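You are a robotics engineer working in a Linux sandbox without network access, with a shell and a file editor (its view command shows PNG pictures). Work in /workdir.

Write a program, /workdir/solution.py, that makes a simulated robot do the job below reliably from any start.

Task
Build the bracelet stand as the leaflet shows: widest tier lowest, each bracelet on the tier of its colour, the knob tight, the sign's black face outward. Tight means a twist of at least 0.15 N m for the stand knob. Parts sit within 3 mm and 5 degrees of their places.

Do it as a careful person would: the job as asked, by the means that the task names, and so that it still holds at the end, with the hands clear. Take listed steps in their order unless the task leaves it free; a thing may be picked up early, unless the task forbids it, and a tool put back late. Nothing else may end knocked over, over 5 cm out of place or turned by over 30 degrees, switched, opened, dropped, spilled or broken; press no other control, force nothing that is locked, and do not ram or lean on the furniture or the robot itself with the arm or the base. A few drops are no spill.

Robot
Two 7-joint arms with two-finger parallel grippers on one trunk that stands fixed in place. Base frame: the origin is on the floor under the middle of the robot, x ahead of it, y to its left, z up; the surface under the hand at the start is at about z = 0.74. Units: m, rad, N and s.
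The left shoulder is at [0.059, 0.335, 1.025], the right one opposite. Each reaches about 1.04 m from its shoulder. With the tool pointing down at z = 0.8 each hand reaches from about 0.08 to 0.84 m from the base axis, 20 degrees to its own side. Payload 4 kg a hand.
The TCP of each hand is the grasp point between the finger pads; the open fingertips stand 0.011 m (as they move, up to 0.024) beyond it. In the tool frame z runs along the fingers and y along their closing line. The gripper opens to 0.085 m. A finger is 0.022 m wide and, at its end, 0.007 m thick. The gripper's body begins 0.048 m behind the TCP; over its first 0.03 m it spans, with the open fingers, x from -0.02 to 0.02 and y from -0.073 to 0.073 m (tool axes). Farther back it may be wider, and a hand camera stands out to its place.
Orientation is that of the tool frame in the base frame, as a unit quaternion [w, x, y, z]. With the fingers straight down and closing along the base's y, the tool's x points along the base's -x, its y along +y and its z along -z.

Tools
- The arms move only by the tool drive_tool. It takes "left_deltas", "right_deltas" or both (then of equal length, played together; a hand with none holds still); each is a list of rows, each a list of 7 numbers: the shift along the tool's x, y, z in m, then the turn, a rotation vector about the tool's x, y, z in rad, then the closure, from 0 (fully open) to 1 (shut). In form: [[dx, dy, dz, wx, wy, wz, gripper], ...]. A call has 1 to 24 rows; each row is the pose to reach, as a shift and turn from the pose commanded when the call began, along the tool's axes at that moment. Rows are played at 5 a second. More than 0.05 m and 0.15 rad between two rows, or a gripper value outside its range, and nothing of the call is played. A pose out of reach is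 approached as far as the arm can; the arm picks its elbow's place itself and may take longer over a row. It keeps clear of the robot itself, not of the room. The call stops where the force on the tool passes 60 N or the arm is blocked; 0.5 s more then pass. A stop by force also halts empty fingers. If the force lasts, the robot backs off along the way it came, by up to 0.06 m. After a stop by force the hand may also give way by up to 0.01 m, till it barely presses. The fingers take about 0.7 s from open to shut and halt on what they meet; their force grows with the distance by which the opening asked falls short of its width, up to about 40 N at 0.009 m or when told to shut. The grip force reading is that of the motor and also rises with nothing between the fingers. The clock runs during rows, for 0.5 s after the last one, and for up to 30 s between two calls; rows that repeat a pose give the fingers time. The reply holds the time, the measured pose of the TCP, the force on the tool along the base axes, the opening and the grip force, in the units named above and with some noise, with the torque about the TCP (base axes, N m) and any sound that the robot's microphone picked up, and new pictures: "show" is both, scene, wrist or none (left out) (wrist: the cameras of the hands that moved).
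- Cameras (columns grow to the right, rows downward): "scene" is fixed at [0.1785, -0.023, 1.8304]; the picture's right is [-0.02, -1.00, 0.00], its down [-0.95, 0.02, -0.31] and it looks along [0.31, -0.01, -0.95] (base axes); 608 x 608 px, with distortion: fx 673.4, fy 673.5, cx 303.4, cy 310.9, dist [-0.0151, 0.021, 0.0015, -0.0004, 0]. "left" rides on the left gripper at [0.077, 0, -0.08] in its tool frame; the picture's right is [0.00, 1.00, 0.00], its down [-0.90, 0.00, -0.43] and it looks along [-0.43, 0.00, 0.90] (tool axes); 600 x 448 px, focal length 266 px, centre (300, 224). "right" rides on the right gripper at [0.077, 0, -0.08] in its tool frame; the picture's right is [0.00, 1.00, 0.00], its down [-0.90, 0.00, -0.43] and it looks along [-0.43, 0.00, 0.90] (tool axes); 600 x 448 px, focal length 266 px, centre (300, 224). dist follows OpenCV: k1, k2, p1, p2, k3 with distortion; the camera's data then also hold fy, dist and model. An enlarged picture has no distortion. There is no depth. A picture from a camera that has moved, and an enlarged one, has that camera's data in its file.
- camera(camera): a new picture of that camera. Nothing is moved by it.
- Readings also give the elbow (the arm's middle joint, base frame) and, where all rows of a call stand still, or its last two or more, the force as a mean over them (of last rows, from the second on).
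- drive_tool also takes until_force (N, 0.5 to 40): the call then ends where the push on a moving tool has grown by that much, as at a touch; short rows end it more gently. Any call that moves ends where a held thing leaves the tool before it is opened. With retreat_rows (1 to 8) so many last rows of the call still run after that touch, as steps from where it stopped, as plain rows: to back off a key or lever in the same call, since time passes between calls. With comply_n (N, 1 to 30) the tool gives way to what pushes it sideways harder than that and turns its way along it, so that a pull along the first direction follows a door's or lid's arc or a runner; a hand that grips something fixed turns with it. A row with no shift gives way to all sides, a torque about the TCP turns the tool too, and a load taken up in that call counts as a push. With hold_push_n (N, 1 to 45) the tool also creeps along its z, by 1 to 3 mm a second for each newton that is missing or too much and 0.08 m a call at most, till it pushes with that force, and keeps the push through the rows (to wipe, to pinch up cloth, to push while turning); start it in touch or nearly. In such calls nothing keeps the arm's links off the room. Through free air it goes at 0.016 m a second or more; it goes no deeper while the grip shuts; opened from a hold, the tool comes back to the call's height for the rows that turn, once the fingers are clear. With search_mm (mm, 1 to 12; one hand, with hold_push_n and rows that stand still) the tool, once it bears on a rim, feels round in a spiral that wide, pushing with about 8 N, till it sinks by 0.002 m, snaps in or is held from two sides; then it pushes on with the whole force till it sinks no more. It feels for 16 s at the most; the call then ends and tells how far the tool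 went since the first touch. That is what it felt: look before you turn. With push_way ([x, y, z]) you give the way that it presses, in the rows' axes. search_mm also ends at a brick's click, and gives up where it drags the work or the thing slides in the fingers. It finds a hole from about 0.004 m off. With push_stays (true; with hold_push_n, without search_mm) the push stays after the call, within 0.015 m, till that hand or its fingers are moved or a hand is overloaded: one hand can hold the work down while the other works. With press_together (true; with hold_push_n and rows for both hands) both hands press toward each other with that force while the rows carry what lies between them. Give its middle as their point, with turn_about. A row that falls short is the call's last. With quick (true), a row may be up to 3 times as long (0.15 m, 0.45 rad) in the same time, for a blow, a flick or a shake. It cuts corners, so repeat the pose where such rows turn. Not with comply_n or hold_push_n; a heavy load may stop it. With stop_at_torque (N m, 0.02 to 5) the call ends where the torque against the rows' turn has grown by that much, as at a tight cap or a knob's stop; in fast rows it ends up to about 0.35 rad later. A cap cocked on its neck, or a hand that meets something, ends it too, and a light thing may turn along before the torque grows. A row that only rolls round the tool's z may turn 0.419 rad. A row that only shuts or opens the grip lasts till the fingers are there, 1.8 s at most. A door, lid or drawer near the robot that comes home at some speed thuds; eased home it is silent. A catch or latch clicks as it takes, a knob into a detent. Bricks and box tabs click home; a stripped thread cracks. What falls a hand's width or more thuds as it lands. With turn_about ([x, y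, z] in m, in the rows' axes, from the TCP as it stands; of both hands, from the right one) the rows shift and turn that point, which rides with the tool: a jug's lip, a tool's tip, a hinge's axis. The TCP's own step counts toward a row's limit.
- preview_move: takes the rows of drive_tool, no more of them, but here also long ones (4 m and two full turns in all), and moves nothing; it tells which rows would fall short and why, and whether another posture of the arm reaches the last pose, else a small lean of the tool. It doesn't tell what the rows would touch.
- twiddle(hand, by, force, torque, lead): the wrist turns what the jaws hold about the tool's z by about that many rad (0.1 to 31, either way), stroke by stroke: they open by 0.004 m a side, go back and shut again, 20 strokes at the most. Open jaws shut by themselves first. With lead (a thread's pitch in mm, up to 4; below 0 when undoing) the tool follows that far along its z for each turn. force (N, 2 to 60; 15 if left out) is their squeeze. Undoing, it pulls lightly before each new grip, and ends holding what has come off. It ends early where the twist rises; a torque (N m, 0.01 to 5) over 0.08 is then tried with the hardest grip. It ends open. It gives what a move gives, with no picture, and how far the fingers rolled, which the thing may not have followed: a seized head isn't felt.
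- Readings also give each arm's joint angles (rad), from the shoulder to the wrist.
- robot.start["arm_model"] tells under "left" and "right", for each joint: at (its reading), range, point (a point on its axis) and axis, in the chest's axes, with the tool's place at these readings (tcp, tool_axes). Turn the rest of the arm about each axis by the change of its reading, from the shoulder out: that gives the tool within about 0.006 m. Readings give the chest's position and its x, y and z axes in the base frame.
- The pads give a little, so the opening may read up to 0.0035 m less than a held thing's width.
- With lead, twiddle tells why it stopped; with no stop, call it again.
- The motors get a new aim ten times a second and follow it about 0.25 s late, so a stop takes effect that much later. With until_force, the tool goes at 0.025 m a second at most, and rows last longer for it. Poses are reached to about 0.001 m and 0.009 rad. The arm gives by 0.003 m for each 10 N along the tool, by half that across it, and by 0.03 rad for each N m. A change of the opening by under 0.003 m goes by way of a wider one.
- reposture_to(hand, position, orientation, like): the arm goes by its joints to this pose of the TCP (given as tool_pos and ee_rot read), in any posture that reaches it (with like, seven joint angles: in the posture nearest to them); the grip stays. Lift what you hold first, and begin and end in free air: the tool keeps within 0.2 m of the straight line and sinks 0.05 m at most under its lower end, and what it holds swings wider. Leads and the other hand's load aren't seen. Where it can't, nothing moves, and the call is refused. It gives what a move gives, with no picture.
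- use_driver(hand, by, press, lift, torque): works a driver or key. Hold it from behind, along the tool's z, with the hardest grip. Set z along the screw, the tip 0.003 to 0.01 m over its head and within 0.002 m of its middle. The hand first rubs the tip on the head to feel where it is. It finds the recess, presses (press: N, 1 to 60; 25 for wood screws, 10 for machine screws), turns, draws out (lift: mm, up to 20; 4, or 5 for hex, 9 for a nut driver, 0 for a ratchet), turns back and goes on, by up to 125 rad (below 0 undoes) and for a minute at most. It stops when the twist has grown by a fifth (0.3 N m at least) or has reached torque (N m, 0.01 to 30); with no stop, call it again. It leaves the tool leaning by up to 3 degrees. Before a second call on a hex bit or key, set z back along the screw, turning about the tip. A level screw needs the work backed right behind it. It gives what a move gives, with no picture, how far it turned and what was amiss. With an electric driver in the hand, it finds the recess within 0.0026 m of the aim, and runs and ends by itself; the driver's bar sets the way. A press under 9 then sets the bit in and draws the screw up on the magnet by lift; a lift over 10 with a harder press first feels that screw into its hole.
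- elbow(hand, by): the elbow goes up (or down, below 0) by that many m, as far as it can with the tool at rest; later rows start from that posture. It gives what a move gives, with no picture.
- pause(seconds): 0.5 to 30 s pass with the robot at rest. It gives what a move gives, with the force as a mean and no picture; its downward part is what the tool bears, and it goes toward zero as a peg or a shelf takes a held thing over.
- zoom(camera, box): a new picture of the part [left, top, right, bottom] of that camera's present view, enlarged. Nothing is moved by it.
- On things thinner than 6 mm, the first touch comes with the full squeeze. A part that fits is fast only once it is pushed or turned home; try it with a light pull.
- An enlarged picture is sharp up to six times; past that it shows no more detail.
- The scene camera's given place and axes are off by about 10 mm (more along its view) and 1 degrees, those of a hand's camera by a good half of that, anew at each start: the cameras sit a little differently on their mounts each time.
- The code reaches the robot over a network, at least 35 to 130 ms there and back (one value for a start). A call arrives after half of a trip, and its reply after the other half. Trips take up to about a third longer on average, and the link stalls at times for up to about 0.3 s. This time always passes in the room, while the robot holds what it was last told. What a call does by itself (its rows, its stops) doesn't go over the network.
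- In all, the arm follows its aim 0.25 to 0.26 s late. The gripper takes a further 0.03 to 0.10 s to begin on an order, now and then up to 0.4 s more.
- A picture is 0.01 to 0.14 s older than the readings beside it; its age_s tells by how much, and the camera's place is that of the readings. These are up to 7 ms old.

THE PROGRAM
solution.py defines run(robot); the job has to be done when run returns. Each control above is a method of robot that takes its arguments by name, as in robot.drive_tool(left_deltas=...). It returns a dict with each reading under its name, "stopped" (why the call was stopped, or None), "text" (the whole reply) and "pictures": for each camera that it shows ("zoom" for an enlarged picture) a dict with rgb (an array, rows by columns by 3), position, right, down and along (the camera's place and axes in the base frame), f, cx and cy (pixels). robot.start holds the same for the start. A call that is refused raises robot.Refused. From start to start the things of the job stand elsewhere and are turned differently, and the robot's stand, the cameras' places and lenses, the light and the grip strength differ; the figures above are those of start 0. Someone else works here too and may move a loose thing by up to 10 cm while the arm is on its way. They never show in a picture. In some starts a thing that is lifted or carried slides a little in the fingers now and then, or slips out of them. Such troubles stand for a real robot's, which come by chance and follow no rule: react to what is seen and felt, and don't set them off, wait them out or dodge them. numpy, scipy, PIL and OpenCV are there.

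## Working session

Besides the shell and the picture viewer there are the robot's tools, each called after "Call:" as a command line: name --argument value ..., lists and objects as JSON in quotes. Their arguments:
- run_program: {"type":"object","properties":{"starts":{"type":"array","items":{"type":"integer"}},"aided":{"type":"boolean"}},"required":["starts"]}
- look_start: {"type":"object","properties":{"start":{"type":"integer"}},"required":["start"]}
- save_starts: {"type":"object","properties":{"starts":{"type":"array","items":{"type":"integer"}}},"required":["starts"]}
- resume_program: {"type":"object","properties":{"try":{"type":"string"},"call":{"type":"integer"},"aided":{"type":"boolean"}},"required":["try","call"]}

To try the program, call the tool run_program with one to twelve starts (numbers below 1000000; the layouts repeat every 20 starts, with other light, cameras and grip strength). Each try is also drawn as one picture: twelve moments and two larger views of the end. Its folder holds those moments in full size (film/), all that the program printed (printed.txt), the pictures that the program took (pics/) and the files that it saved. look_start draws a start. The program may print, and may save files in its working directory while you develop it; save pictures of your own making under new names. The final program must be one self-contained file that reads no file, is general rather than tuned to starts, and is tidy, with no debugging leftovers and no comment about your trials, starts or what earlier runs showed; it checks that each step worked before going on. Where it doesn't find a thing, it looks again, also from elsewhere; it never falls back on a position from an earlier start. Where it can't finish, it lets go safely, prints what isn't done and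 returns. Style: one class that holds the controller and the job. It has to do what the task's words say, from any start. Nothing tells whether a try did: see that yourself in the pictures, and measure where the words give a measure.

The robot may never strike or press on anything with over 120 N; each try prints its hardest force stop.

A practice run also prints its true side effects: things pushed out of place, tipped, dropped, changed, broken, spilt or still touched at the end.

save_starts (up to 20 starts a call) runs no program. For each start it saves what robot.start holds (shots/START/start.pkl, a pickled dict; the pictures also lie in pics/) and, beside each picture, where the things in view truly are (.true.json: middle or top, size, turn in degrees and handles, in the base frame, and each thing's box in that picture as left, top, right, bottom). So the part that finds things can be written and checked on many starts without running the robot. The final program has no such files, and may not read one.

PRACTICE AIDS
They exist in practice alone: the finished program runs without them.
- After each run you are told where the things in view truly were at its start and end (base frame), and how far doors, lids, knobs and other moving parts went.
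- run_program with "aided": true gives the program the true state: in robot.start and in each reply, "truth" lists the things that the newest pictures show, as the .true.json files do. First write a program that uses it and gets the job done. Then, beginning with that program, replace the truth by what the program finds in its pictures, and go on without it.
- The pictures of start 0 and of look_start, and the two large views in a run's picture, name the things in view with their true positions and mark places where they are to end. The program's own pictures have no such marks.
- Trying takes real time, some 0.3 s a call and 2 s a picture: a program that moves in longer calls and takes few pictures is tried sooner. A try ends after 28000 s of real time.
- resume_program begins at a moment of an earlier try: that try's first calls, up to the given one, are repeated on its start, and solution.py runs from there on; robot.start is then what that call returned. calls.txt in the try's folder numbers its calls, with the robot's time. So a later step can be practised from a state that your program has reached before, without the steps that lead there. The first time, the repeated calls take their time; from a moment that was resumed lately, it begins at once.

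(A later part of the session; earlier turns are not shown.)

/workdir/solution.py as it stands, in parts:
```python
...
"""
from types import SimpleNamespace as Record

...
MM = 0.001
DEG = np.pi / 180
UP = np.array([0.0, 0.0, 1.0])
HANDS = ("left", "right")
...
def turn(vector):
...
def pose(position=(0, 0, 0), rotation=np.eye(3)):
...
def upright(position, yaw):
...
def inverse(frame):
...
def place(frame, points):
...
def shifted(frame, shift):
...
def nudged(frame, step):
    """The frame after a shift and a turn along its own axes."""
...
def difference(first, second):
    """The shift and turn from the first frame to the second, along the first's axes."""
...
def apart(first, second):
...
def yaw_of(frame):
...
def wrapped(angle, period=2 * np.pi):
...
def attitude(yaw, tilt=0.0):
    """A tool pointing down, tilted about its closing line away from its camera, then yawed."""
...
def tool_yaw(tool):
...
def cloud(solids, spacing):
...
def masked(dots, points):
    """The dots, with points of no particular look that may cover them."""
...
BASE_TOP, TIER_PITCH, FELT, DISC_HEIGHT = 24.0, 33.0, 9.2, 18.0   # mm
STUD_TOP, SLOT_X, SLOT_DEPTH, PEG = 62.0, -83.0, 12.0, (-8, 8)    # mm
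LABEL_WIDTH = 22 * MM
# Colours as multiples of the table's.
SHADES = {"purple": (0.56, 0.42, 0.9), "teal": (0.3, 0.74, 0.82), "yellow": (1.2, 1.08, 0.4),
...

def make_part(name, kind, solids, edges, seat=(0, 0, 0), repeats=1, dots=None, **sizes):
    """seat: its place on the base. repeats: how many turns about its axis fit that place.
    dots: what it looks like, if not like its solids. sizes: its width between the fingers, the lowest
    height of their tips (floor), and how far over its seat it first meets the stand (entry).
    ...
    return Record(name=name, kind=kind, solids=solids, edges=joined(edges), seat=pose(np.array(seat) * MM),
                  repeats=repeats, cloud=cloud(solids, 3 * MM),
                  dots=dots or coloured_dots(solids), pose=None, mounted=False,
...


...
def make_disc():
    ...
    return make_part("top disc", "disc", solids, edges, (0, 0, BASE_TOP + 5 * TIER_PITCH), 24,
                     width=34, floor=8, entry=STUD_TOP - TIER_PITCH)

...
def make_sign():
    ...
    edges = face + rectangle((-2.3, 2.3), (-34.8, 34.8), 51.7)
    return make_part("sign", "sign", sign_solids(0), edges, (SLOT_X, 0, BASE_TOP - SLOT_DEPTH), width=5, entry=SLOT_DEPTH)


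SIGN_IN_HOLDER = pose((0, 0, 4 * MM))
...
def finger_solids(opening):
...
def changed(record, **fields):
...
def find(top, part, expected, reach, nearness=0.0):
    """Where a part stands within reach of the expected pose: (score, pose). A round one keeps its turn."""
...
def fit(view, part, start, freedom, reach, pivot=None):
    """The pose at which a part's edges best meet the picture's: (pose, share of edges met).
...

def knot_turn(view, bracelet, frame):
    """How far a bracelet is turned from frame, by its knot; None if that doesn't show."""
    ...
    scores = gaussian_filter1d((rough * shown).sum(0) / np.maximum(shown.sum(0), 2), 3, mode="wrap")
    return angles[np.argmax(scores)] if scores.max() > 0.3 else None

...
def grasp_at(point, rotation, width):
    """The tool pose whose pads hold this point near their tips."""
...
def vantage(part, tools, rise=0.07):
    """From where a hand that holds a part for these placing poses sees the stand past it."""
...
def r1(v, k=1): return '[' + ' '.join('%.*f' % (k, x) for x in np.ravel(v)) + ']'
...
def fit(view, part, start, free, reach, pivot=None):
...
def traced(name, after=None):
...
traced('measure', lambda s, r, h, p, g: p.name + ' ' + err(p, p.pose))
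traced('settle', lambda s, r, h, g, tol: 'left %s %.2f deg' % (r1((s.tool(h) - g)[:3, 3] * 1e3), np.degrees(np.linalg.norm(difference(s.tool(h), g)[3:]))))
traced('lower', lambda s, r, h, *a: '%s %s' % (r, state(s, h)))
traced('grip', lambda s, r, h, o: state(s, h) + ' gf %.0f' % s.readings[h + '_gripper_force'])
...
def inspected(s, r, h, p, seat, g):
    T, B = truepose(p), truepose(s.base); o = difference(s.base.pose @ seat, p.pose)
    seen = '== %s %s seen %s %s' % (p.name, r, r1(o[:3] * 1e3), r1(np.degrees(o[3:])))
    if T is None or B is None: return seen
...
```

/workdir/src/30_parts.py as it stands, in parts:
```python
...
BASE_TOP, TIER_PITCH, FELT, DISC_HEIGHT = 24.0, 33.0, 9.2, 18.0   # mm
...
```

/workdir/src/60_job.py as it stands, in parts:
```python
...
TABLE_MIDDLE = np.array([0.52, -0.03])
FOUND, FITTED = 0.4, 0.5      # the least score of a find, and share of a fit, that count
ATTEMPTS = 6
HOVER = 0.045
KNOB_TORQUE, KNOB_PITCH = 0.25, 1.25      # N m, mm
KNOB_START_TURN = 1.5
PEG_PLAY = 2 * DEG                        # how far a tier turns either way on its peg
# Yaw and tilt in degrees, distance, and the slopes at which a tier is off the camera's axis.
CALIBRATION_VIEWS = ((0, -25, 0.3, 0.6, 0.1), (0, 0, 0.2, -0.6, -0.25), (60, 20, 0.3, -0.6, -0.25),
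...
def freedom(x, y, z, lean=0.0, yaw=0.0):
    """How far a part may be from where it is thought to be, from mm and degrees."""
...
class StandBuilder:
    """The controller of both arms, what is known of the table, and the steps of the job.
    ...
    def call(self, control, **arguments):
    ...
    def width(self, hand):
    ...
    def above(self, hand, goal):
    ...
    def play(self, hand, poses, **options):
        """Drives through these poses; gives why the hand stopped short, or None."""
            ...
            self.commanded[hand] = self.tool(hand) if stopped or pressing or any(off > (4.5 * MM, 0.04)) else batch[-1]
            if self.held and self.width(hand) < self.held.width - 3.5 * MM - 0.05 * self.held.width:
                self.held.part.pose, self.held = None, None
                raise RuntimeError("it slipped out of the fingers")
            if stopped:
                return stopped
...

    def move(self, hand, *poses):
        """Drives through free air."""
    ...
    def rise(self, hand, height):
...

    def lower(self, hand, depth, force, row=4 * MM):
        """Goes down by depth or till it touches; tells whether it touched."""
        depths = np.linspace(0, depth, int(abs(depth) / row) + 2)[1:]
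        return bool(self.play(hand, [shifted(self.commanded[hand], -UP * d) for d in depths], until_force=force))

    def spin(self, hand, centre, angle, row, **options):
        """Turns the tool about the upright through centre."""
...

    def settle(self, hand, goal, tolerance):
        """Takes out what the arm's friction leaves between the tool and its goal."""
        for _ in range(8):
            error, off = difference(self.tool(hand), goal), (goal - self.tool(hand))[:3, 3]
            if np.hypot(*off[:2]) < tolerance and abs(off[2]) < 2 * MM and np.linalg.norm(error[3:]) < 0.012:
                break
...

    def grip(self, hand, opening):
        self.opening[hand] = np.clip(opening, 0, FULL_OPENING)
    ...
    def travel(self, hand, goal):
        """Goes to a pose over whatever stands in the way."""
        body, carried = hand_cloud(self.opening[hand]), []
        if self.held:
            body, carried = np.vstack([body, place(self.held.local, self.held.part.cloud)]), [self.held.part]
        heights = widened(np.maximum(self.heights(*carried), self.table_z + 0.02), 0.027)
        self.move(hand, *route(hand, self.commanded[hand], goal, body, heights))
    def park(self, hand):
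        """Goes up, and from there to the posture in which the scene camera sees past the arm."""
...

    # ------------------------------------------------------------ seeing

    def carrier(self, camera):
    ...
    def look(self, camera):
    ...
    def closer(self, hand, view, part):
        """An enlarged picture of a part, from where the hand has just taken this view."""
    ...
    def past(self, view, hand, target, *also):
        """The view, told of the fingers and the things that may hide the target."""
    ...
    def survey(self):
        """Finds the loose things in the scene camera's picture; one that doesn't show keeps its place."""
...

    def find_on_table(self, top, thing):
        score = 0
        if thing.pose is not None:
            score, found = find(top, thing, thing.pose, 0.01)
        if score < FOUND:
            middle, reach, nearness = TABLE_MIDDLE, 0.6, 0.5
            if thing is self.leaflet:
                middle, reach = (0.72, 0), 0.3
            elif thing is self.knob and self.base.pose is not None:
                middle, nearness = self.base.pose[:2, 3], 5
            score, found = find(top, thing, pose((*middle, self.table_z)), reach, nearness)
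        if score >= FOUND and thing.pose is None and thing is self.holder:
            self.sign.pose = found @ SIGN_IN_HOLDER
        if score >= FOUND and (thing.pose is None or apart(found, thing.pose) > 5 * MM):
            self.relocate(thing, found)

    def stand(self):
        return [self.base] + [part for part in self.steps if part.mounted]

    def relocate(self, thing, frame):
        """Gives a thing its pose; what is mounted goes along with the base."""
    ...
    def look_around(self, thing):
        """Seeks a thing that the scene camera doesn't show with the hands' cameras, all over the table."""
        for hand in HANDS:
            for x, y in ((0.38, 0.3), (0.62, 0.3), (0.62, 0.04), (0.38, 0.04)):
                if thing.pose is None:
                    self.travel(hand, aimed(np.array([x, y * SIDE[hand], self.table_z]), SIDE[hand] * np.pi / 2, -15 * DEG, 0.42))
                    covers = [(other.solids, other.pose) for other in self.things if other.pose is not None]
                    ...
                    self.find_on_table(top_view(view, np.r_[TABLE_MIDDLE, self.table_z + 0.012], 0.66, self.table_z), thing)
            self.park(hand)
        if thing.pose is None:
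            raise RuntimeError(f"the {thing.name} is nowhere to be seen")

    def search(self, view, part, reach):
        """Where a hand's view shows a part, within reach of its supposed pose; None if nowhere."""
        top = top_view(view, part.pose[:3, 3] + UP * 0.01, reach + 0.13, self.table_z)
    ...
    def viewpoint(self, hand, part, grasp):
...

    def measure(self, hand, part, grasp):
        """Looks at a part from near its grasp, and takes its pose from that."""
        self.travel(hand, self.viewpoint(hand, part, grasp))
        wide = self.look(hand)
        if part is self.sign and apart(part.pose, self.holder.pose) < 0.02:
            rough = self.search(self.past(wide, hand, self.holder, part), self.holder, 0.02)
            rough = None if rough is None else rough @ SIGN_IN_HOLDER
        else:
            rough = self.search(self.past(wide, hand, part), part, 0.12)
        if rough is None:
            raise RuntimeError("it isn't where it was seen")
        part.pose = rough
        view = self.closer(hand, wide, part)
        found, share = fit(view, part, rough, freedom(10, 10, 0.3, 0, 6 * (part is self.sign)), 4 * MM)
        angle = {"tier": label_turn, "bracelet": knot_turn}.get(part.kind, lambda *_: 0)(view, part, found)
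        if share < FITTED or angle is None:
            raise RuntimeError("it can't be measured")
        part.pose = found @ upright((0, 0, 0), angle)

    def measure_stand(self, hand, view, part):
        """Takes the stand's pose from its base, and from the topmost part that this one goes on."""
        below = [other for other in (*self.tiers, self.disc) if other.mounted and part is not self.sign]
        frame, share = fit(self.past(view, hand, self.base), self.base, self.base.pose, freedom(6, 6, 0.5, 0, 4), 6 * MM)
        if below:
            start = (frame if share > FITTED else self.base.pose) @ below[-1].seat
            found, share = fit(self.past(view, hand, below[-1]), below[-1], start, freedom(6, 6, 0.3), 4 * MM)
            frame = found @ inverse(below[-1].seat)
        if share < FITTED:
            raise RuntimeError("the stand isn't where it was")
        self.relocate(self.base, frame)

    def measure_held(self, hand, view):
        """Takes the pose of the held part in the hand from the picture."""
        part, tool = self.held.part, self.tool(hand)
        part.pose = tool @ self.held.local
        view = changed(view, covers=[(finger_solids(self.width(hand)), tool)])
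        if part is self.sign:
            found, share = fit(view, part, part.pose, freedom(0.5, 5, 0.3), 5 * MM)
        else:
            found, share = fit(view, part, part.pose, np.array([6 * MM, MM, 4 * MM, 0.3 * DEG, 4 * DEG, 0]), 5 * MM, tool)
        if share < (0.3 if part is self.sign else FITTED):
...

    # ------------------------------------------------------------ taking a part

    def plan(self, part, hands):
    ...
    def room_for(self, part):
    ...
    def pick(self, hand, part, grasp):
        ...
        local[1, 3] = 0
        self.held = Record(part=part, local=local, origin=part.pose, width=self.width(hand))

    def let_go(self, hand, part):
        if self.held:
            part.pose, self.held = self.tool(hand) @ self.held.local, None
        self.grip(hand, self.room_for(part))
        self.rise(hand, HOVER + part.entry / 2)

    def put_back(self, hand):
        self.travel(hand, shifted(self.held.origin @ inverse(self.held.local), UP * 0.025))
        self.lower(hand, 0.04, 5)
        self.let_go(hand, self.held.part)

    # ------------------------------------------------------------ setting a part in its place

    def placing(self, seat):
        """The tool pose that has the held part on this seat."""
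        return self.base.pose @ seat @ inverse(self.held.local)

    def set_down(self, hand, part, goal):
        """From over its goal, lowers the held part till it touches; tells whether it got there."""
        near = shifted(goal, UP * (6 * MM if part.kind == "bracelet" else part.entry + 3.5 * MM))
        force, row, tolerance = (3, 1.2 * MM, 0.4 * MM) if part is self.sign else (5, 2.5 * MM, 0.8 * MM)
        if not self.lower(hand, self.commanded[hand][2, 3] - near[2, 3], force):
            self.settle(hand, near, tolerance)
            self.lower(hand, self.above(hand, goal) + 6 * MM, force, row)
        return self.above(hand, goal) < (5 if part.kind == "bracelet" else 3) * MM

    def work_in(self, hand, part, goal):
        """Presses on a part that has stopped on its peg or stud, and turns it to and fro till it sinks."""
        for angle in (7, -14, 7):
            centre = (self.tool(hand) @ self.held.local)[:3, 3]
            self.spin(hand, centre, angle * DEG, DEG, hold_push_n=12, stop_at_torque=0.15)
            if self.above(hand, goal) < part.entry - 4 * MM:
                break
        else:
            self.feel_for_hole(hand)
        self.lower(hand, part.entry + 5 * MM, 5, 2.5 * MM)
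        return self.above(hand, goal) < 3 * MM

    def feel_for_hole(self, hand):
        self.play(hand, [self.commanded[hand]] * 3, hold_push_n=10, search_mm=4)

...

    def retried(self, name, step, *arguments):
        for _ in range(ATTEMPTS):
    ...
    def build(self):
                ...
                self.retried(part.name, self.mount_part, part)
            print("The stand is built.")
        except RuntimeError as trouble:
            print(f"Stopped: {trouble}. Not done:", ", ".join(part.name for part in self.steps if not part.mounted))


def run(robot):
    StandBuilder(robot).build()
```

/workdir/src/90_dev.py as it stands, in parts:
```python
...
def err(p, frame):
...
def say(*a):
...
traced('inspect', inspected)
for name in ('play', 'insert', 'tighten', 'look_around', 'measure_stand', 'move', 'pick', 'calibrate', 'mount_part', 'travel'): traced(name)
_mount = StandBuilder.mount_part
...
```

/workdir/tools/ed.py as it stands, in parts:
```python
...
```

```bash
cd /workdir && cp -r src src_before_peck && cat > /tmp/e1.py <<'E'
exec(open('/workdir/tools/ed.py').read())
sub('J','''FOUND, FITTED = 0.4, 0.5      # the least score of a find, and share of a fit, that count
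ATTEMPTS = 6
HOVER = 0.045
KNOB_TORQUE, KNOB_PITCH = 0.25, 1.25      # N m, mm
KNOB_START_TURN = 1.5
PEG_PLAY = 2 * DEG                        # how far a tier turns either way on its peg
''','''FOUND = 0.4                               # the least score of a find that counts
ATTEMPTS = 6
HOVER = 0.045
KNOB_RANGE = 0.4                          # from the base; a brass nut that lies farther off is no part of the stand
KNOB_TORQUE, KNOB_PITCH = 0.25, 1.25      # N m, mm
KNOB_START_TURN = 1.5
PEG_PLAY = 2 * DEG                        # how far a tier turns either way on its peg
SIGN_TILT = 7 * DEG
# Where the knob's hole is felt for, round the middle of the stud.
FEELERS = [np.zeros(3)] + [turn(UP * angle * DEG)[0] * radius * MM for first, radius in ((0, 1.5), (30, 2.8))
                           for angle in first + np.array((0, 180, 60, 240, 120, 300))]
''')
sub('J','''    def lower(self, hand, depth, force, row=4 * MM):
        """Goes down by depth or till it touches; tells whether it touched."""
        depths = np.linspace(0, depth, int(abs(depth) / row) + 2)[1:]
        return bool(self.play(hand, [shifted(self.commanded[hand], -UP * d) for d in depths], until_force=force))
''','''    def creep(self, hand, goal, force, row):
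        """Goes to a pose in short rows, or till it touches; tells whether it touched."""
        start = self.commanded[hand]
        steps = np.linspace(0, difference(start, goal), int(apart(start, goal) / row) + 2)[1:]
        return bool(self.play(hand, [nudged(start, step) for step in steps], until_force=force))

    def lower(self, hand, depth, force, row=4 * MM):
        return self.creep(hand, shifted(self.commanded[hand], -UP * depth), force, row)
''')
sub('J','''    def settle(self, hand, goal, tolerance):
        """Takes out what the arm's friction leaves between the tool and its goal."""
        for _ in range(8):
            error, off = difference(self.tool(hand), goal), (goal - self.tool(hand))[:3, 3]
''','''    def settle(self, hand, goal, tolerance, point=(0, 0, 0)):
        """Takes out what the arm's friction leaves between the tool and its goal, as it shows at a point of the tool."""
        for _ in range(8):
            error, off = difference(self.tool(hand), goal), place(goal - self.tool(hand), point)
''')
sub('J','''    def grip(self, hand, opening):''','''    def touch_down(self, hand, start, depth, point):
        """Goes exactly to start, and from there down by depth or till it touches; gives how far it sank."""
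        self.move(hand, shifted(self.commanded[hand], UP * max(-self.above(hand, start), 0)), start)
        self.settle(hand, start, 0.4 * MM, point)
        self.lower(hand, depth, 3, 1.2 * MM)
        return -self.above(hand, start)

    def grip(self, hand, opening):''')
old=open('/workdir/src/60_job.py').read()
a=old.index('    def find_on_table'); b=old.index('    def stand(self)')
sub('J',old[a:b],'''    def find_on_table(self, top, thing):
        """Seeks a thing at and near its last place or, if it has none, wherever it may be."""
        if thing.pose is not None:
            searches = [(thing.pose, 0.01), (thing.pose, 0.13, 2)]
        elif thing is self.leaflet:
            searches = [(pose((0.72, 0, self.table_z)), 0.3, 0.5)]
        elif thing is self.knob:
            searches = [] if self.base.pose is None else [(pose(self.base.pose[:3, 3]), KNOB_RANGE, 2)]
        else:
            searches = [(pose((*TABLE_MIDDLE, self.table_z)), 0.6, 0.5)]
        for search in searches:
            score, found = find(top, thing, *search)
            if score >= FOUND:
                if thing.pose is None or apart(found, thing.pose) > 5 * MM:
                    self.relocate(thing, found)
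                break
        if self.sign.pose is None and self.holder.pose is not None:
            self.sign.pose = self.holder.pose @ SIGN_IN_HOLDER

''')
sub('J','''            self.park(hand)
        if thing.pose is None:
            raise RuntimeError(f"the {thing.name} is nowhere to be seen")
''','''            self.park(hand)
        if thing.pose is None and thing in self.steps:
            thing.pose = self.base.pose @ thing.seat      # the place left to look at: it may have dropped on the stand
        if thing.pose is None:
            raise RuntimeError(f"the {thing.name} is nowhere to be seen")
''')
old=open('/workdir/src/60_job.py').read()
a=old.index('    def measure(self'); b=old.index('    # ------------------------------------------------------------ taking a part')
sub('J',old[a:b],'''    def measure(self, hand, part, grasp):
        """Looks at a part from near its grasp, and takes its pose from that."""
        self.travel(hand, self.viewpoint(hand, part, grasp))
        wide = self.look(hand)
        rough = None if part is self.sign else self.search(self.past(wide, hand, part), part, 0.12)
        if rough is not None:
            part.pose = rough
        view = self.closer(hand, wide, part)
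        found, share = fit(view, part, part.pose, freedom(10, 10, 0.3, 0, 6 * (part is self.sign)),
                           (7 if rough is None else 4) * MM)
        angle = {"tier": label_turn, "bracelet": knot_turn}.get(part.kind, lambda *_: 0)(view, part, found)
        if share < part.least_share or angle is None:
            part.pose = rough
            raise RuntimeError("it can't be measured where it was seen")
        part.pose = found @ upright((0, 0, 0), angle)

    def measure_stand(self, hand, view, part):
        """Takes the stand's pose from its base, and from the topmost part that this one goes on."""
        guide = [self.base, *(other for other in (*self.tiers, self.disc) if other.mounted and part is not self.sign)][-1]
        frame, share = fit(self.past(view, hand, self.base), self.base, self.base.pose, freedom(6, 6, 0.5, 0, 4), 6 * MM)
        if guide is not self.base:
            start = (frame if share > self.base.least_share else self.base.pose) @ guide.seat
            found, share = fit(self.past(view, hand, guide), guide, start, freedom(6, 6, 0.3), 4 * MM)
            frame = found @ inverse(guide.seat)
        if share < guide.least_share:
            raise RuntimeError("the stand isn't where it was")
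        self.relocate(self.base, frame)

    def measure_held(self, hand, view):
        """Takes the pose of the held part in the hand from the picture; of the knob it shows too little for more than a check."""
        part, tool = self.held.part, self.tool(hand)
        view = changed(view, covers=[(finger_solids(self.width(hand)), tool)])
        if part is self.sign:
            found, share = fit(view, part, part.pose, freedom(0.5, 5, 0.3), 5 * MM)
        else:
            found, share = fit(view, part, part.pose, np.array([6 * MM, MM, 4 * MM, 0.3 * DEG, 4 * DEG, 0]), 5 * MM, tool)
        if share < part.least_share or (part is self.knob and apart(found, part.pose) > 3 * MM):
            raise RuntimeError("it doesn't sit in the fingers as it should")
        if part is not self.knob:
            part.pose, self.held.local = found, inverse(tool) @ found

''')
sub('J','''            if self.held and self.width(hand) < self.held.width - 3.5 * MM - 0.05 * self.held.width:
                self.held.part.pose, self.held = None, None
                raise RuntimeError("it slipped out of the fingers")
''','''            if self.held:
                self.follow(hand)
''')
sub('J','''    def move(self, hand, *poses):''','''    def follow(self, hand):
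        """Keeps up the pose of the held part, as long as the fingers have it."""
        if self.width(hand) < 0.95 * self.held.width - 3.5 * MM:
            self.held.part.pose, self.held = None, None
            raise RuntimeError("it slipped out of the fingers")
        self.held.part.pose = self.tool(hand) @ self.held.local

    def move(self, hand, *poses):''')
old=open('/workdir/src/60_job.py').read()
a=old.index('    def let_go(self'); b=old.index('    def retried')
sub('J',old[a:b],'''    def let_go(self, hand, part):
        self.held = None
        self.grip(hand, self.room_for(part))
        self.rise(hand, HOVER + part.entry / 2)

    def put_back(self, hand):
        part, goal = self.held.part, self.held.origin @ inverse(self.held.local)
        self.travel(hand, shifted(goal, UP * 0.025))
        if not (part is self.sign and self.slot_in(hand, goal, HOLDER_DEPTH * MM)):
            self.lower(hand, 0.04, 5)
        self.let_go(hand, part)

    # ------------------------------------------------------------ setting a part in its place

    def placing(self, seat):
        """The tool pose that has the held part on this seat."""
        return self.base.pose @ seat @ inverse(self.held.local)

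    def set_down(self, hand, part, goal):
        """From over its goal, lowers a held tier, disc or bracelet; tells whether it got there."""
        near = shifted(goal, UP * (6 * MM if part.kind == "bracelet" else part.entry + 3.5 * MM))
        if not self.lower(hand, self.commanded[hand][2, 3] - near[2, 3], 5):
            self.settle(hand, near, 0.8 * MM)
            self.lower(hand, self.above(hand, goal) + 6 * MM, 5, 2.5 * MM)
        if part.kind == "bracelet":
            return self.above(hand, goal) < 5 * MM
        return self.above(hand, goal) < 3 * MM or self.work_in(hand, part, goal)

    def work_in(self, hand, part, goal):
        """Presses on a part that has stopped on its peg or stud, and turns it to and fro till it sinks."""
        for angle in (7, -14, 7):
            self.spin(hand, part.pose[:3, 3], angle * DEG, DEG, hold_push_n=12, stop_at_torque=0.15)
            if self.above(hand, goal) < part.entry - 4 * MM:
                break
        else:
            self.play(hand, [self.commanded[hand]] * 3, hold_push_n=10, search_mm=4)
        self.lower(hand, part.entry + 5 * MM, 5, 2.5 * MM)
        return self.above(hand, goal) < 3 * MM

    def start_thread(self, hand, goal):
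        """Feels for where the knob sinks deeper than with its rim on the stud, and gives it a first turn there."""
        over, hole = shifted(goal, UP * (self.knob.entry + 3.5 * MM)), self.held.local[:3, 3]
        on_rim = self.touch_down(hand, shifted(over, over[:3, 1] * 5.5 * MM), 0.012, hole)
        if not any(self.touch_down(hand, shifted(over, off), 0.012, hole) > on_rim + 1.7 * MM for off in FEELERS):
            return False
        self.held = None
        self.spin(hand, self.knob.pose[:3, 3], -KNOB_START_TURN, 0.115, hold_push_n=6)
        self.lower(hand, 4 * MM, 3, 2 * MM)
        return True

    def square_up(self, hand):
        """Stands the sign on the base in front of the slot and grips it anew, so that it is level at a known height."""
        spot = pose(np.array([SLOT_X - 10, 0, BASE_TOP]) * MM)
        self.move(hand, shifted(self.placing(spot), UP * 0.018))
        self.lower(hand, 0.03, 3, 2 * MM)
        held, self.held = self.held, None
        self.grip(hand, 9 * MM)
        self.grip(hand, 0)
        self.sign.pose = upright((*self.sign.pose[:2, 3], (self.base.pose @ spot)[2, 3]), yaw_of(self.sign.pose))
        self.held = changed(held, local=inverse(self.tool(hand)) @ self.sign.pose)

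    def slot_in(self, hand, goal, depth):
        """Dips the sign's near corner into a slot, draws it to the slot's end, and levels the sign as it goes down."""
        home = goal @ self.held.local
        outward = home[:3, 1] * np.sign((goal - home)[:3, 3] @ home[:3, 1])
        corner = home[:3, 3] + outward * SIGN_LENGTH * MM / 2
        tilted = pose(corner, turn(np.cross(UP, outward) * SIGN_TILT)) @ shifted(goal, -corner)
        over = shifted(tilted, UP * (depth + 3.5 * MM) - outward * 3.5 * MM)
        if not any(self.touch_down(hand, shifted(over, home[:3, 0] * across * MM), 8 * MM, place(inverse(goal), corner)) > 5.5 * MM
                   for across in (0, 0.5, -0.5, 1, -1)):
            return False
        self.creep(hand, shifted(self.commanded[hand], outward * 7.5 * MM), 2.5, 0.6 * MM)
        off = (self.tool(hand) - tilted)[:3, 3] * (1, 1, 0) + outward * 0.9 * MM
        self.creep(hand, shifted(goal, off - UP * 2 * MM), 5, 1.2 * MM)
        return self.above(hand, goal) < 2 * MM

    def insert(self, hand, part, seat):
        """Brings the held part to its seat, measuring both just before; the knob only onto its thread."""
        self.rise(hand, 0.03)
        for _ in range(4):
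            self.travel(hand, vantage(part, self.placing(seat)))
            if part is self.sign:
                self.measure_stand(hand, self.look(hand), part)
                self.square_up(hand)
            view = self.look(hand)
            self.measure_held(hand, view)
            self.measure_stand(hand, view, part)
            goal = self.placing(seat)
            if part is self.sign:
                self.rise(hand, 5 * MM)
                done = self.slot_in(hand, goal, part.entry)
            else:
                self.move(hand, shifted(goal, UP * (part.entry + 0.018)))
                done = self.start_thread(hand, goal) if part is self.knob else self.set_down(hand, part, goal)
            if done:
                return
            self.rise(hand, part.entry + 0.015)
        raise RuntimeError("it won't go into its place")

    def tighten(self, hand):
        """Screws the knob down and takes out the twist that this leaves between the tiers; tells whether it is tight."""
        self.held, self.knob.pose = None, self.base.pose @ self.knob.seat
        self.grip(hand, self.knob.width + 12 * MM)
        pads = self.knob.pose[:3, 3] + UP * 17 * MM
        self.settle(hand, grasp_at(pads, attitude(tool_yaw(self.tool(hand))), self.knob.width), 0.8 * MM)
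        for _ in range(5):
            stopped = self.call("twiddle", hand=hand, by=31, lead=KNOB_PITCH, torque=KNOB_TORQUE)["stopped"]
            self.commanded[hand] = self.tool(hand)
            if stopped:
                break
        if "twist" not in (stopped or ""):
            return False
        self.grip(hand, self.knob.width - 6 * MM)
        for plays in (9, -7, 5, -3, 1):
            self.spin(hand, self.tool(hand)[:3, 3], plays * PEG_PLAY, 2 * DEG, stop_at_torque=0.1)
        return True

    def inspect(self, hand, part, seat, grasp):
        """Measures a part that has been let go; gives how far it is off its seat, as a share of what is allowed."""
        if part.kind == "bracelet":
            self.travel(hand, self.viewpoint(hand, part, part.pose @ grasp))
        elif part is not self.knob:
            self.travel(hand, vantage(part, part.pose @ grasp))
        view = self.look(hand)
        view = self.closer(hand, view, part) if part.kind in ("bracelet", "knob") else self.past(view, hand, part)
        free = {"sign": (1, 5, 0.5), "knob": (1.5, 1.5, 5), "bracelet": (5, 5, 1, 1)}.get(part.kind, (5, 5, 5, 3))
        found, share = fit(view, part, part.pose, freedom(*free), (8 if part is self.sign else 5) * MM)
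        if share < part.least_share:
            raise RuntimeError("it doesn't show in its place")
        angle = knot_turn(view, part, found, 30 * DEG) if part.kind == "bracelet" else None
        part.pose = found @ upright((0, 0, 0), angle or 0)
        off = difference(self.base.pose @ seat, part.pose)
        return max(np.hypot(*off[:2]) / (3 * MM), abs(off[2]) / (3.5 * MM), 0 if angle is None else abs(off[5]) / (5 * DEG))

    def correct(self, hand, bracelet, seat, grasp):
        """Sets a bracelet that lies a little off its seat right."""
        self.pick(hand, bracelet, grasp)
        self.move(hand, shifted(self.tool(hand), UP * 8 * MM), shifted(self.placing(seat), UP * 8 * MM))
        self.set_down(hand, bracelet, self.placing(seat))
        self.let_go(hand, bracelet)

    def handle(self, hand, part, grasp):
        """Takes a part to its place with this hand, and checks that it sits there."""
        self.measure(hand, part, part.pose @ grasp)
        _, grasp, seat = self.plan(part, [hand])
        self.pick(hand, part, grasp)
        if part is not self.knob or apart(part.pose, self.base.pose @ seat) > part.entry:
            self.insert(hand, part, seat)
        loose = part is self.knob and not self.tighten(hand)
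        self.let_go(hand, part)
        off = self.inspect(hand, part, seat, grasp)
        for _ in range(3):
            if part.kind == "bracelet" and off > 0.7:
                self.correct(hand, part, seat, grasp)
                off = self.inspect(hand, part, seat, grasp)
        if loose or off > 1:
            raise RuntimeError("it isn't tight" if loose else "it sits off its place")
        part.mounted = True
        self.base.dots = masked(self.base.dots, place(seat, part.dots.points))

    def mount_part(self, part):
        self.survey()
        for thing in (self.leaflet, self.base, self.holder, part):
            if thing.pose is None:
                self.look_around(thing)
        hand, grasp, _ = self.plan(part, HANDS)
        try:
            self.handle(hand, part, grasp)
            self.failures = dict.fromkeys(HANDS, 0)
        except RuntimeError:
            self.failures[hand] += 1
            if self.held:
                self.put_back(hand)
            raise

''')
sub('J','''                for hand in HANDS:
                    self.park(hand)
                return step(*arguments)
''','''                self.stand_back()
                return step(*arguments)
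''')
sub('J','''    # ------------------------------------------------------------ seeing
''','''    def stand_back(self):
        for hand in HANDS:
            self.park(hand)

    # ------------------------------------------------------------ seeing
''')
sub('J','''            print("The stand is built.")
        except RuntimeError as trouble:
            print(f"Stopped: {trouble}. Not done:", ", ".join(part.name for part in self.steps if not part.mounted))
''','''            print("The stand is built.")
        except RuntimeError as trouble:
            print(f"Stopped: {trouble}. Not done:", ", ".join(part.name for part in self.steps if not part.mounted))
        with suppress(RuntimeError):
            self.stand_back()
''')
sub('G','from types import','from contextlib import suppress\nfrom types import')
sub('T','''STUD_TOP, SLOT_X, SLOT_DEPTH, PEG = 62.0, -83.0, 12.0, (-8, 8)    # mm
''','''STUD_TOP, SLOT_X, SLOT_DEPTH, PEG = 62.0, -83.0, 12.0, (-8, 8)    # mm
SIGN_LENGTH, HOLDER_DEPTH = 70.0, 10.0                            # mm
''')
sub('T','''seat=(0, 0, 0), repeats=1, dots=None, **sizes):
    """seat: its place on the base. repeats: how many turns about its axis fit that place.
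    dots: what it looks like, if not like its solids. sizes:''','''seat=(0, 0, 0), repeats=1, dots=None, least_share=0.5, **sizes):
    """seat: its place on the base. repeats: how many turns about its axis fit that place. dots: what it looks like,
    if not like its solids. least_share: of its edges, that a picture must show. sizes:''')
sub('T','''repeats=repeats, cloud=cloud(solids, 3 * MM),''','''repeats=repeats, cloud=cloud(solids, 3 * MM), least_share=least_share,''')
sub('T','''                     width=34, floor=8,''','''                     least_share=0.3, width=34, floor=8,''')
sub('T','''(SLOT_X, 0, BASE_TOP - SLOT_DEPTH), width=5, entry=SLOT_DEPTH)''','''(SLOT_X, 0, BASE_TOP - SLOT_DEPTH),
                     least_share=0.3, width=5, entry=SLOT_DEPTH)''')
sub('V','''def knot_turn(view, bracelet, frame):''','''def knot_turn(view, bracelet, frame, most=np.pi):''')
sub('V','''    return angles[np.argmax(scores)] if scores.max() > 0.3 else None''','''    scores *= np.abs(wrapped(angles)) <= most
    return wrapped(angles[np.argmax(scores)]) if scores.max() > 0.3 else None''')
sub('D',"""traced('settle', lambda s, r, h, g, tol: 'left %s %.2f deg' % (r1((s.tool(h) - g)[:3, 3] * 1e3),""","""traced('settle', lambda s, r, h, g, tol, pt=(0, 0, 0): 'left %s %.2f deg' % (r1(place(s.tool(h) - g, pt) * 1e3),""")
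sub('D',"""traced('lower', lambda""","""traced('touch_down', lambda s, r, h, g, d, pt: 'sank %.1f off %s' % (r * 1e3, r1(place(s.tool(h) - g, pt)[:2] * 1e3)))
traced('slot_in', lambda s, r, h, g, d: '%s off %s' % (r, r1((s.tool(h) - g)[:3, 3] * 1e3)))
traced('creep', lambda""")
sub('D',"""seen = '== %s %s seen %s %s' % (p.name, r, r1""","""seen = '== %s %s %.2f seen %s %s' % (p.name, r < 0.7, r, r1""")
E
python3 /tmp/e1.py && tools/build.sh dev && python3 -c "import ast;ast.parse(open('/workdir/solution.py').read())" && grep -n FITTED src/*; cat exp/knob.py | head -40; cat tools/build.sh
```

```text
1570 lines
DEV_RESUME='/workdir/runs/008_start0/state_552.pkl'
def experiment(b):
    part=b.knob; b.survey(); hand,grasp,_=b.plan(part,HANDS); b.measure(hand,part,part.pose@grasp)
    _,grasp,st=b.plan(part,[hand]); b.pick(hand,part,grasp)
    def rep(tag,goal):
        t=b.tool(hand); say(tag,'off',r1((t-goal)[:3,3]*1e3),'yaw %.1f'%np.degrees(wrapped(tool_yaw(t)-tool_yaw(goal))),'F',r1(b.readings[hand+'_force']),'T',r1(b.readings[hand+'_ft_torque'],2),'w',b.width(hand),'j7',b.readings[hand+'_joint angles'][-1])
        return t[2,3]-goal[2,3]
    seat=part.seat@st
    b.travel(hand,vantage(part,b.base.pose@seat@inverse(b.held.local),VANTAGE_RISE))
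    view=b.look(hand); b.measure_held(hand,view); b.measure_stand(hand,view)
    b.look(hand,(part.pose[:3,3]+UP*0.01,0.025)); b.look(hand,(b.disc.pose[:3,3]+UP*0.02,0.045))
    goal=b.base.pose@seat@inverse(b.held.local)
    near=shifted(goal,UP*(part.entry+5*MM)); b.move(hand,shifted(near,UP*0.02),near); b.settle(hand,near,0.5*MM)
    b.lower(hand,0.02,5,2.5*MM); rep('lowered',goal); truth_now(b,part,b.disc)
    b.play(hand,[b.commanded[hand]]*5,hold_push_n=8); rep('pushed',goal); truth_now(b,part)
    for k in range(4):
        start=b.commanded[hand]@b.held.local
        b.play(hand,[start@upright((0,0,0),-0.11*(i+1))@inverse(b.held.local) for i in range(7)],hold_push_n=8); rep('turned',goal)
    truth_now(b,part)
    b.lower(hand,0.004,3,2*MM); rep('relaxed',goal)
    axis=(b.tool(hand)@b.held.local)[:3,3]; b.grip(hand,0.04); truth_now(b,part,b.disc)
    centred=pose(np.r_[b.base.pose[:2,3],b.tool(hand)[2,3]],attitude(tool_yaw(b.tool(hand))))
    b.settle(hand,centred,0.6*MM)
    for k in range(4):
        r=b.call('twiddle',hand=hand,by=31,lead=1.25,torque=0.25); b.commanded[hand]=b.tool(hand); rep('twiddled',goal); truth_now(b,part,b.base,b.tiers[4],b.disc)
        if r['stopped']: break
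    b.grip(hand,0.01); rep('gripped',goal)
    b.play(hand,[nudged(b.commanded[hand],np.array([0,0,0,0,0,0.03*(i+1)])) for i in range(18)],hold_push_n=15,stop_at_torque=0.25); rep('torqued',goal); truth_now(b,part,b.base,b.tiers[4])
    b.let_go(hand,part); b.inspect(hand,part)
    b.park(hand)
    say('#### sign')
    part=b.sign; b.survey(); hand,grasp,_=b.plan(part,HANDS); b.measure(hand,part,part.pose@grasp)
    _,grasp,st=b.plan(part,[hand]); b.pick(hand,part,grasp); b.look(hand); truth_now(b,part)
    seat=part.seat
    b.travel(hand,vantage(part,b.base.pose@seat@inverse(b.held.local),VANTAGE_RISE))
    view=b.look(hand)
    try: b.measure_held(hand,view)
    except RuntimeError: pass
    b.measure_stand(hand,view)
    goal=b.base.pose@seat@inverse(b.held.local)
#!/bin/bash
# build.sh [dev]
cd /workdir
python3 - "$1" "$2" <<'P'
import sys,glob
files=sorted(glob.glob('src/[1-7]*.py'))
text='\n\n\n'.join(open(f).read().strip('\n') for f in files)+'\n'
if sys.argv[1]=='dev': text+=open('src/90_dev.py').read()
if sys.argv[2]: text+=open(sys.argv[2]).read()
compile(text,'solution.py','exec'); open('solution.py','w').write(text); print(len(text.split('\n')),'lines')
P
```

```bash
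cd /workdir && cat > /tmp/e2.py <<'E'
exec(open('/workdir/tools/ed.py').read())
sub('J','''        for hand in HANDS:
            self.park(hand)

    # ------------------------------------------------------------ seeing''','''        """Frees the hands and takes them clear of the table."""
        if self.held:
            self.put_back(self.held.hand, self.held.part)
        for hand in HANDS:
            self.park(hand)

    # ------------------------------------------------------------ seeing''')
sub('J','''    def put_back(self, hand):
        part, goal = self.held.part, self.held.origin @ inverse(self.held.local)
''','''    def put_back(self, hand, part):
        goal = self.held.origin @ inverse(self.held.local)
''')
sub('J','Record(part=part, local=local,','Record(hand=hand, part=part, local=local,')
sub('J','''        try:
            self.handle(hand, part, grasp)
            self.failures = dict.fromkeys(HANDS, 0)
        except RuntimeError:
            self.failures[hand] += 1
            if self.held:
                self.put_back(hand)
            raise
''','''        try:
            self.handle(hand, part, grasp)
        except RuntimeError:
            self.failures[hand] += 1
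            raise
        self.failures = dict.fromkeys(HANDS, 0)
''')
sub('D',"'mount_part', 'travel')","'mount_part', 'travel', 'put_back', 'handle')")
E
python3 /tmp/e2.py
cat > exp/short.py <<'E'
_slot=StandBuilder.slot_in
def slot_in(self,hand,goal,depth):
    if getattr(self,'tested',0): return _slot(self,hand,goal,depth)
    self.tested=1; home=goal@self.held.local
    for dx,dy in ((0,0),(0,1.8),(0,-1.8),(0.7,0)):
        say('#### inject',dx,dy)
        r=_slot(self,hand,shifted(goal,home[:3,:3]@np.array([dx,dy,0])*MM),depth)
        truth_now(self,self.sign,self.base); say('#### result',dx,dy,r,err(self.sign,self.sign.pose))
        self.rise(hand,0.02); self.square_up(hand); v=self.look(hand); self.measure_held(hand,v); self.measure_stand(hand,v,self.sign)
        goal=self.placing(self.sign.seat); self.rise(hand,0.005)
    self.rise(hand,0.02)
    raise RuntimeError('test of put_back')
StandBuilder.slot_in=slot_in
_thread=StandBuilder.start_thread
def start_thread(self,hand,goal):
    off=np.random.default_rng(int(self.base.pose[0,3]*1e3)).normal(0,1.0,3)*(1,1,0); say('#### knob inject',r1(off))
    return _thread(self,hand,shifted(goal,off*MM))
StandBuilder.start_thread=start_thread
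_tight=StandBuilder.tighten
def tighten(self,hand):
    r=_tight(self,hand); w=self.tiers[4]
    truth_now(self,self.knob,w,self.base); self.grip(hand,0)
    s=self.spin(hand,self.tool(hand)[:3,3],-25*DEG,0.5*DEG,stop_at_torque=0.15)
    say('#### torque test',s,r1(self.readings[hand+'_ft_torque'],2)); truth_now(self,self.knob,w,self.base)
    return r
StandBuilder.tighten=tighten
def experiment(b):
    w=b.tiers[4]
    for p in (w,b.disc,b.knob): p.seat=shifted(p.seat,-UP*4*TIER_PITCH*MM)
    b.steps=[b.sign,w,b.disc,b.knob]; b.build()
E
tools/build.sh dev exp/short.py
```

```text
1601 lines
```

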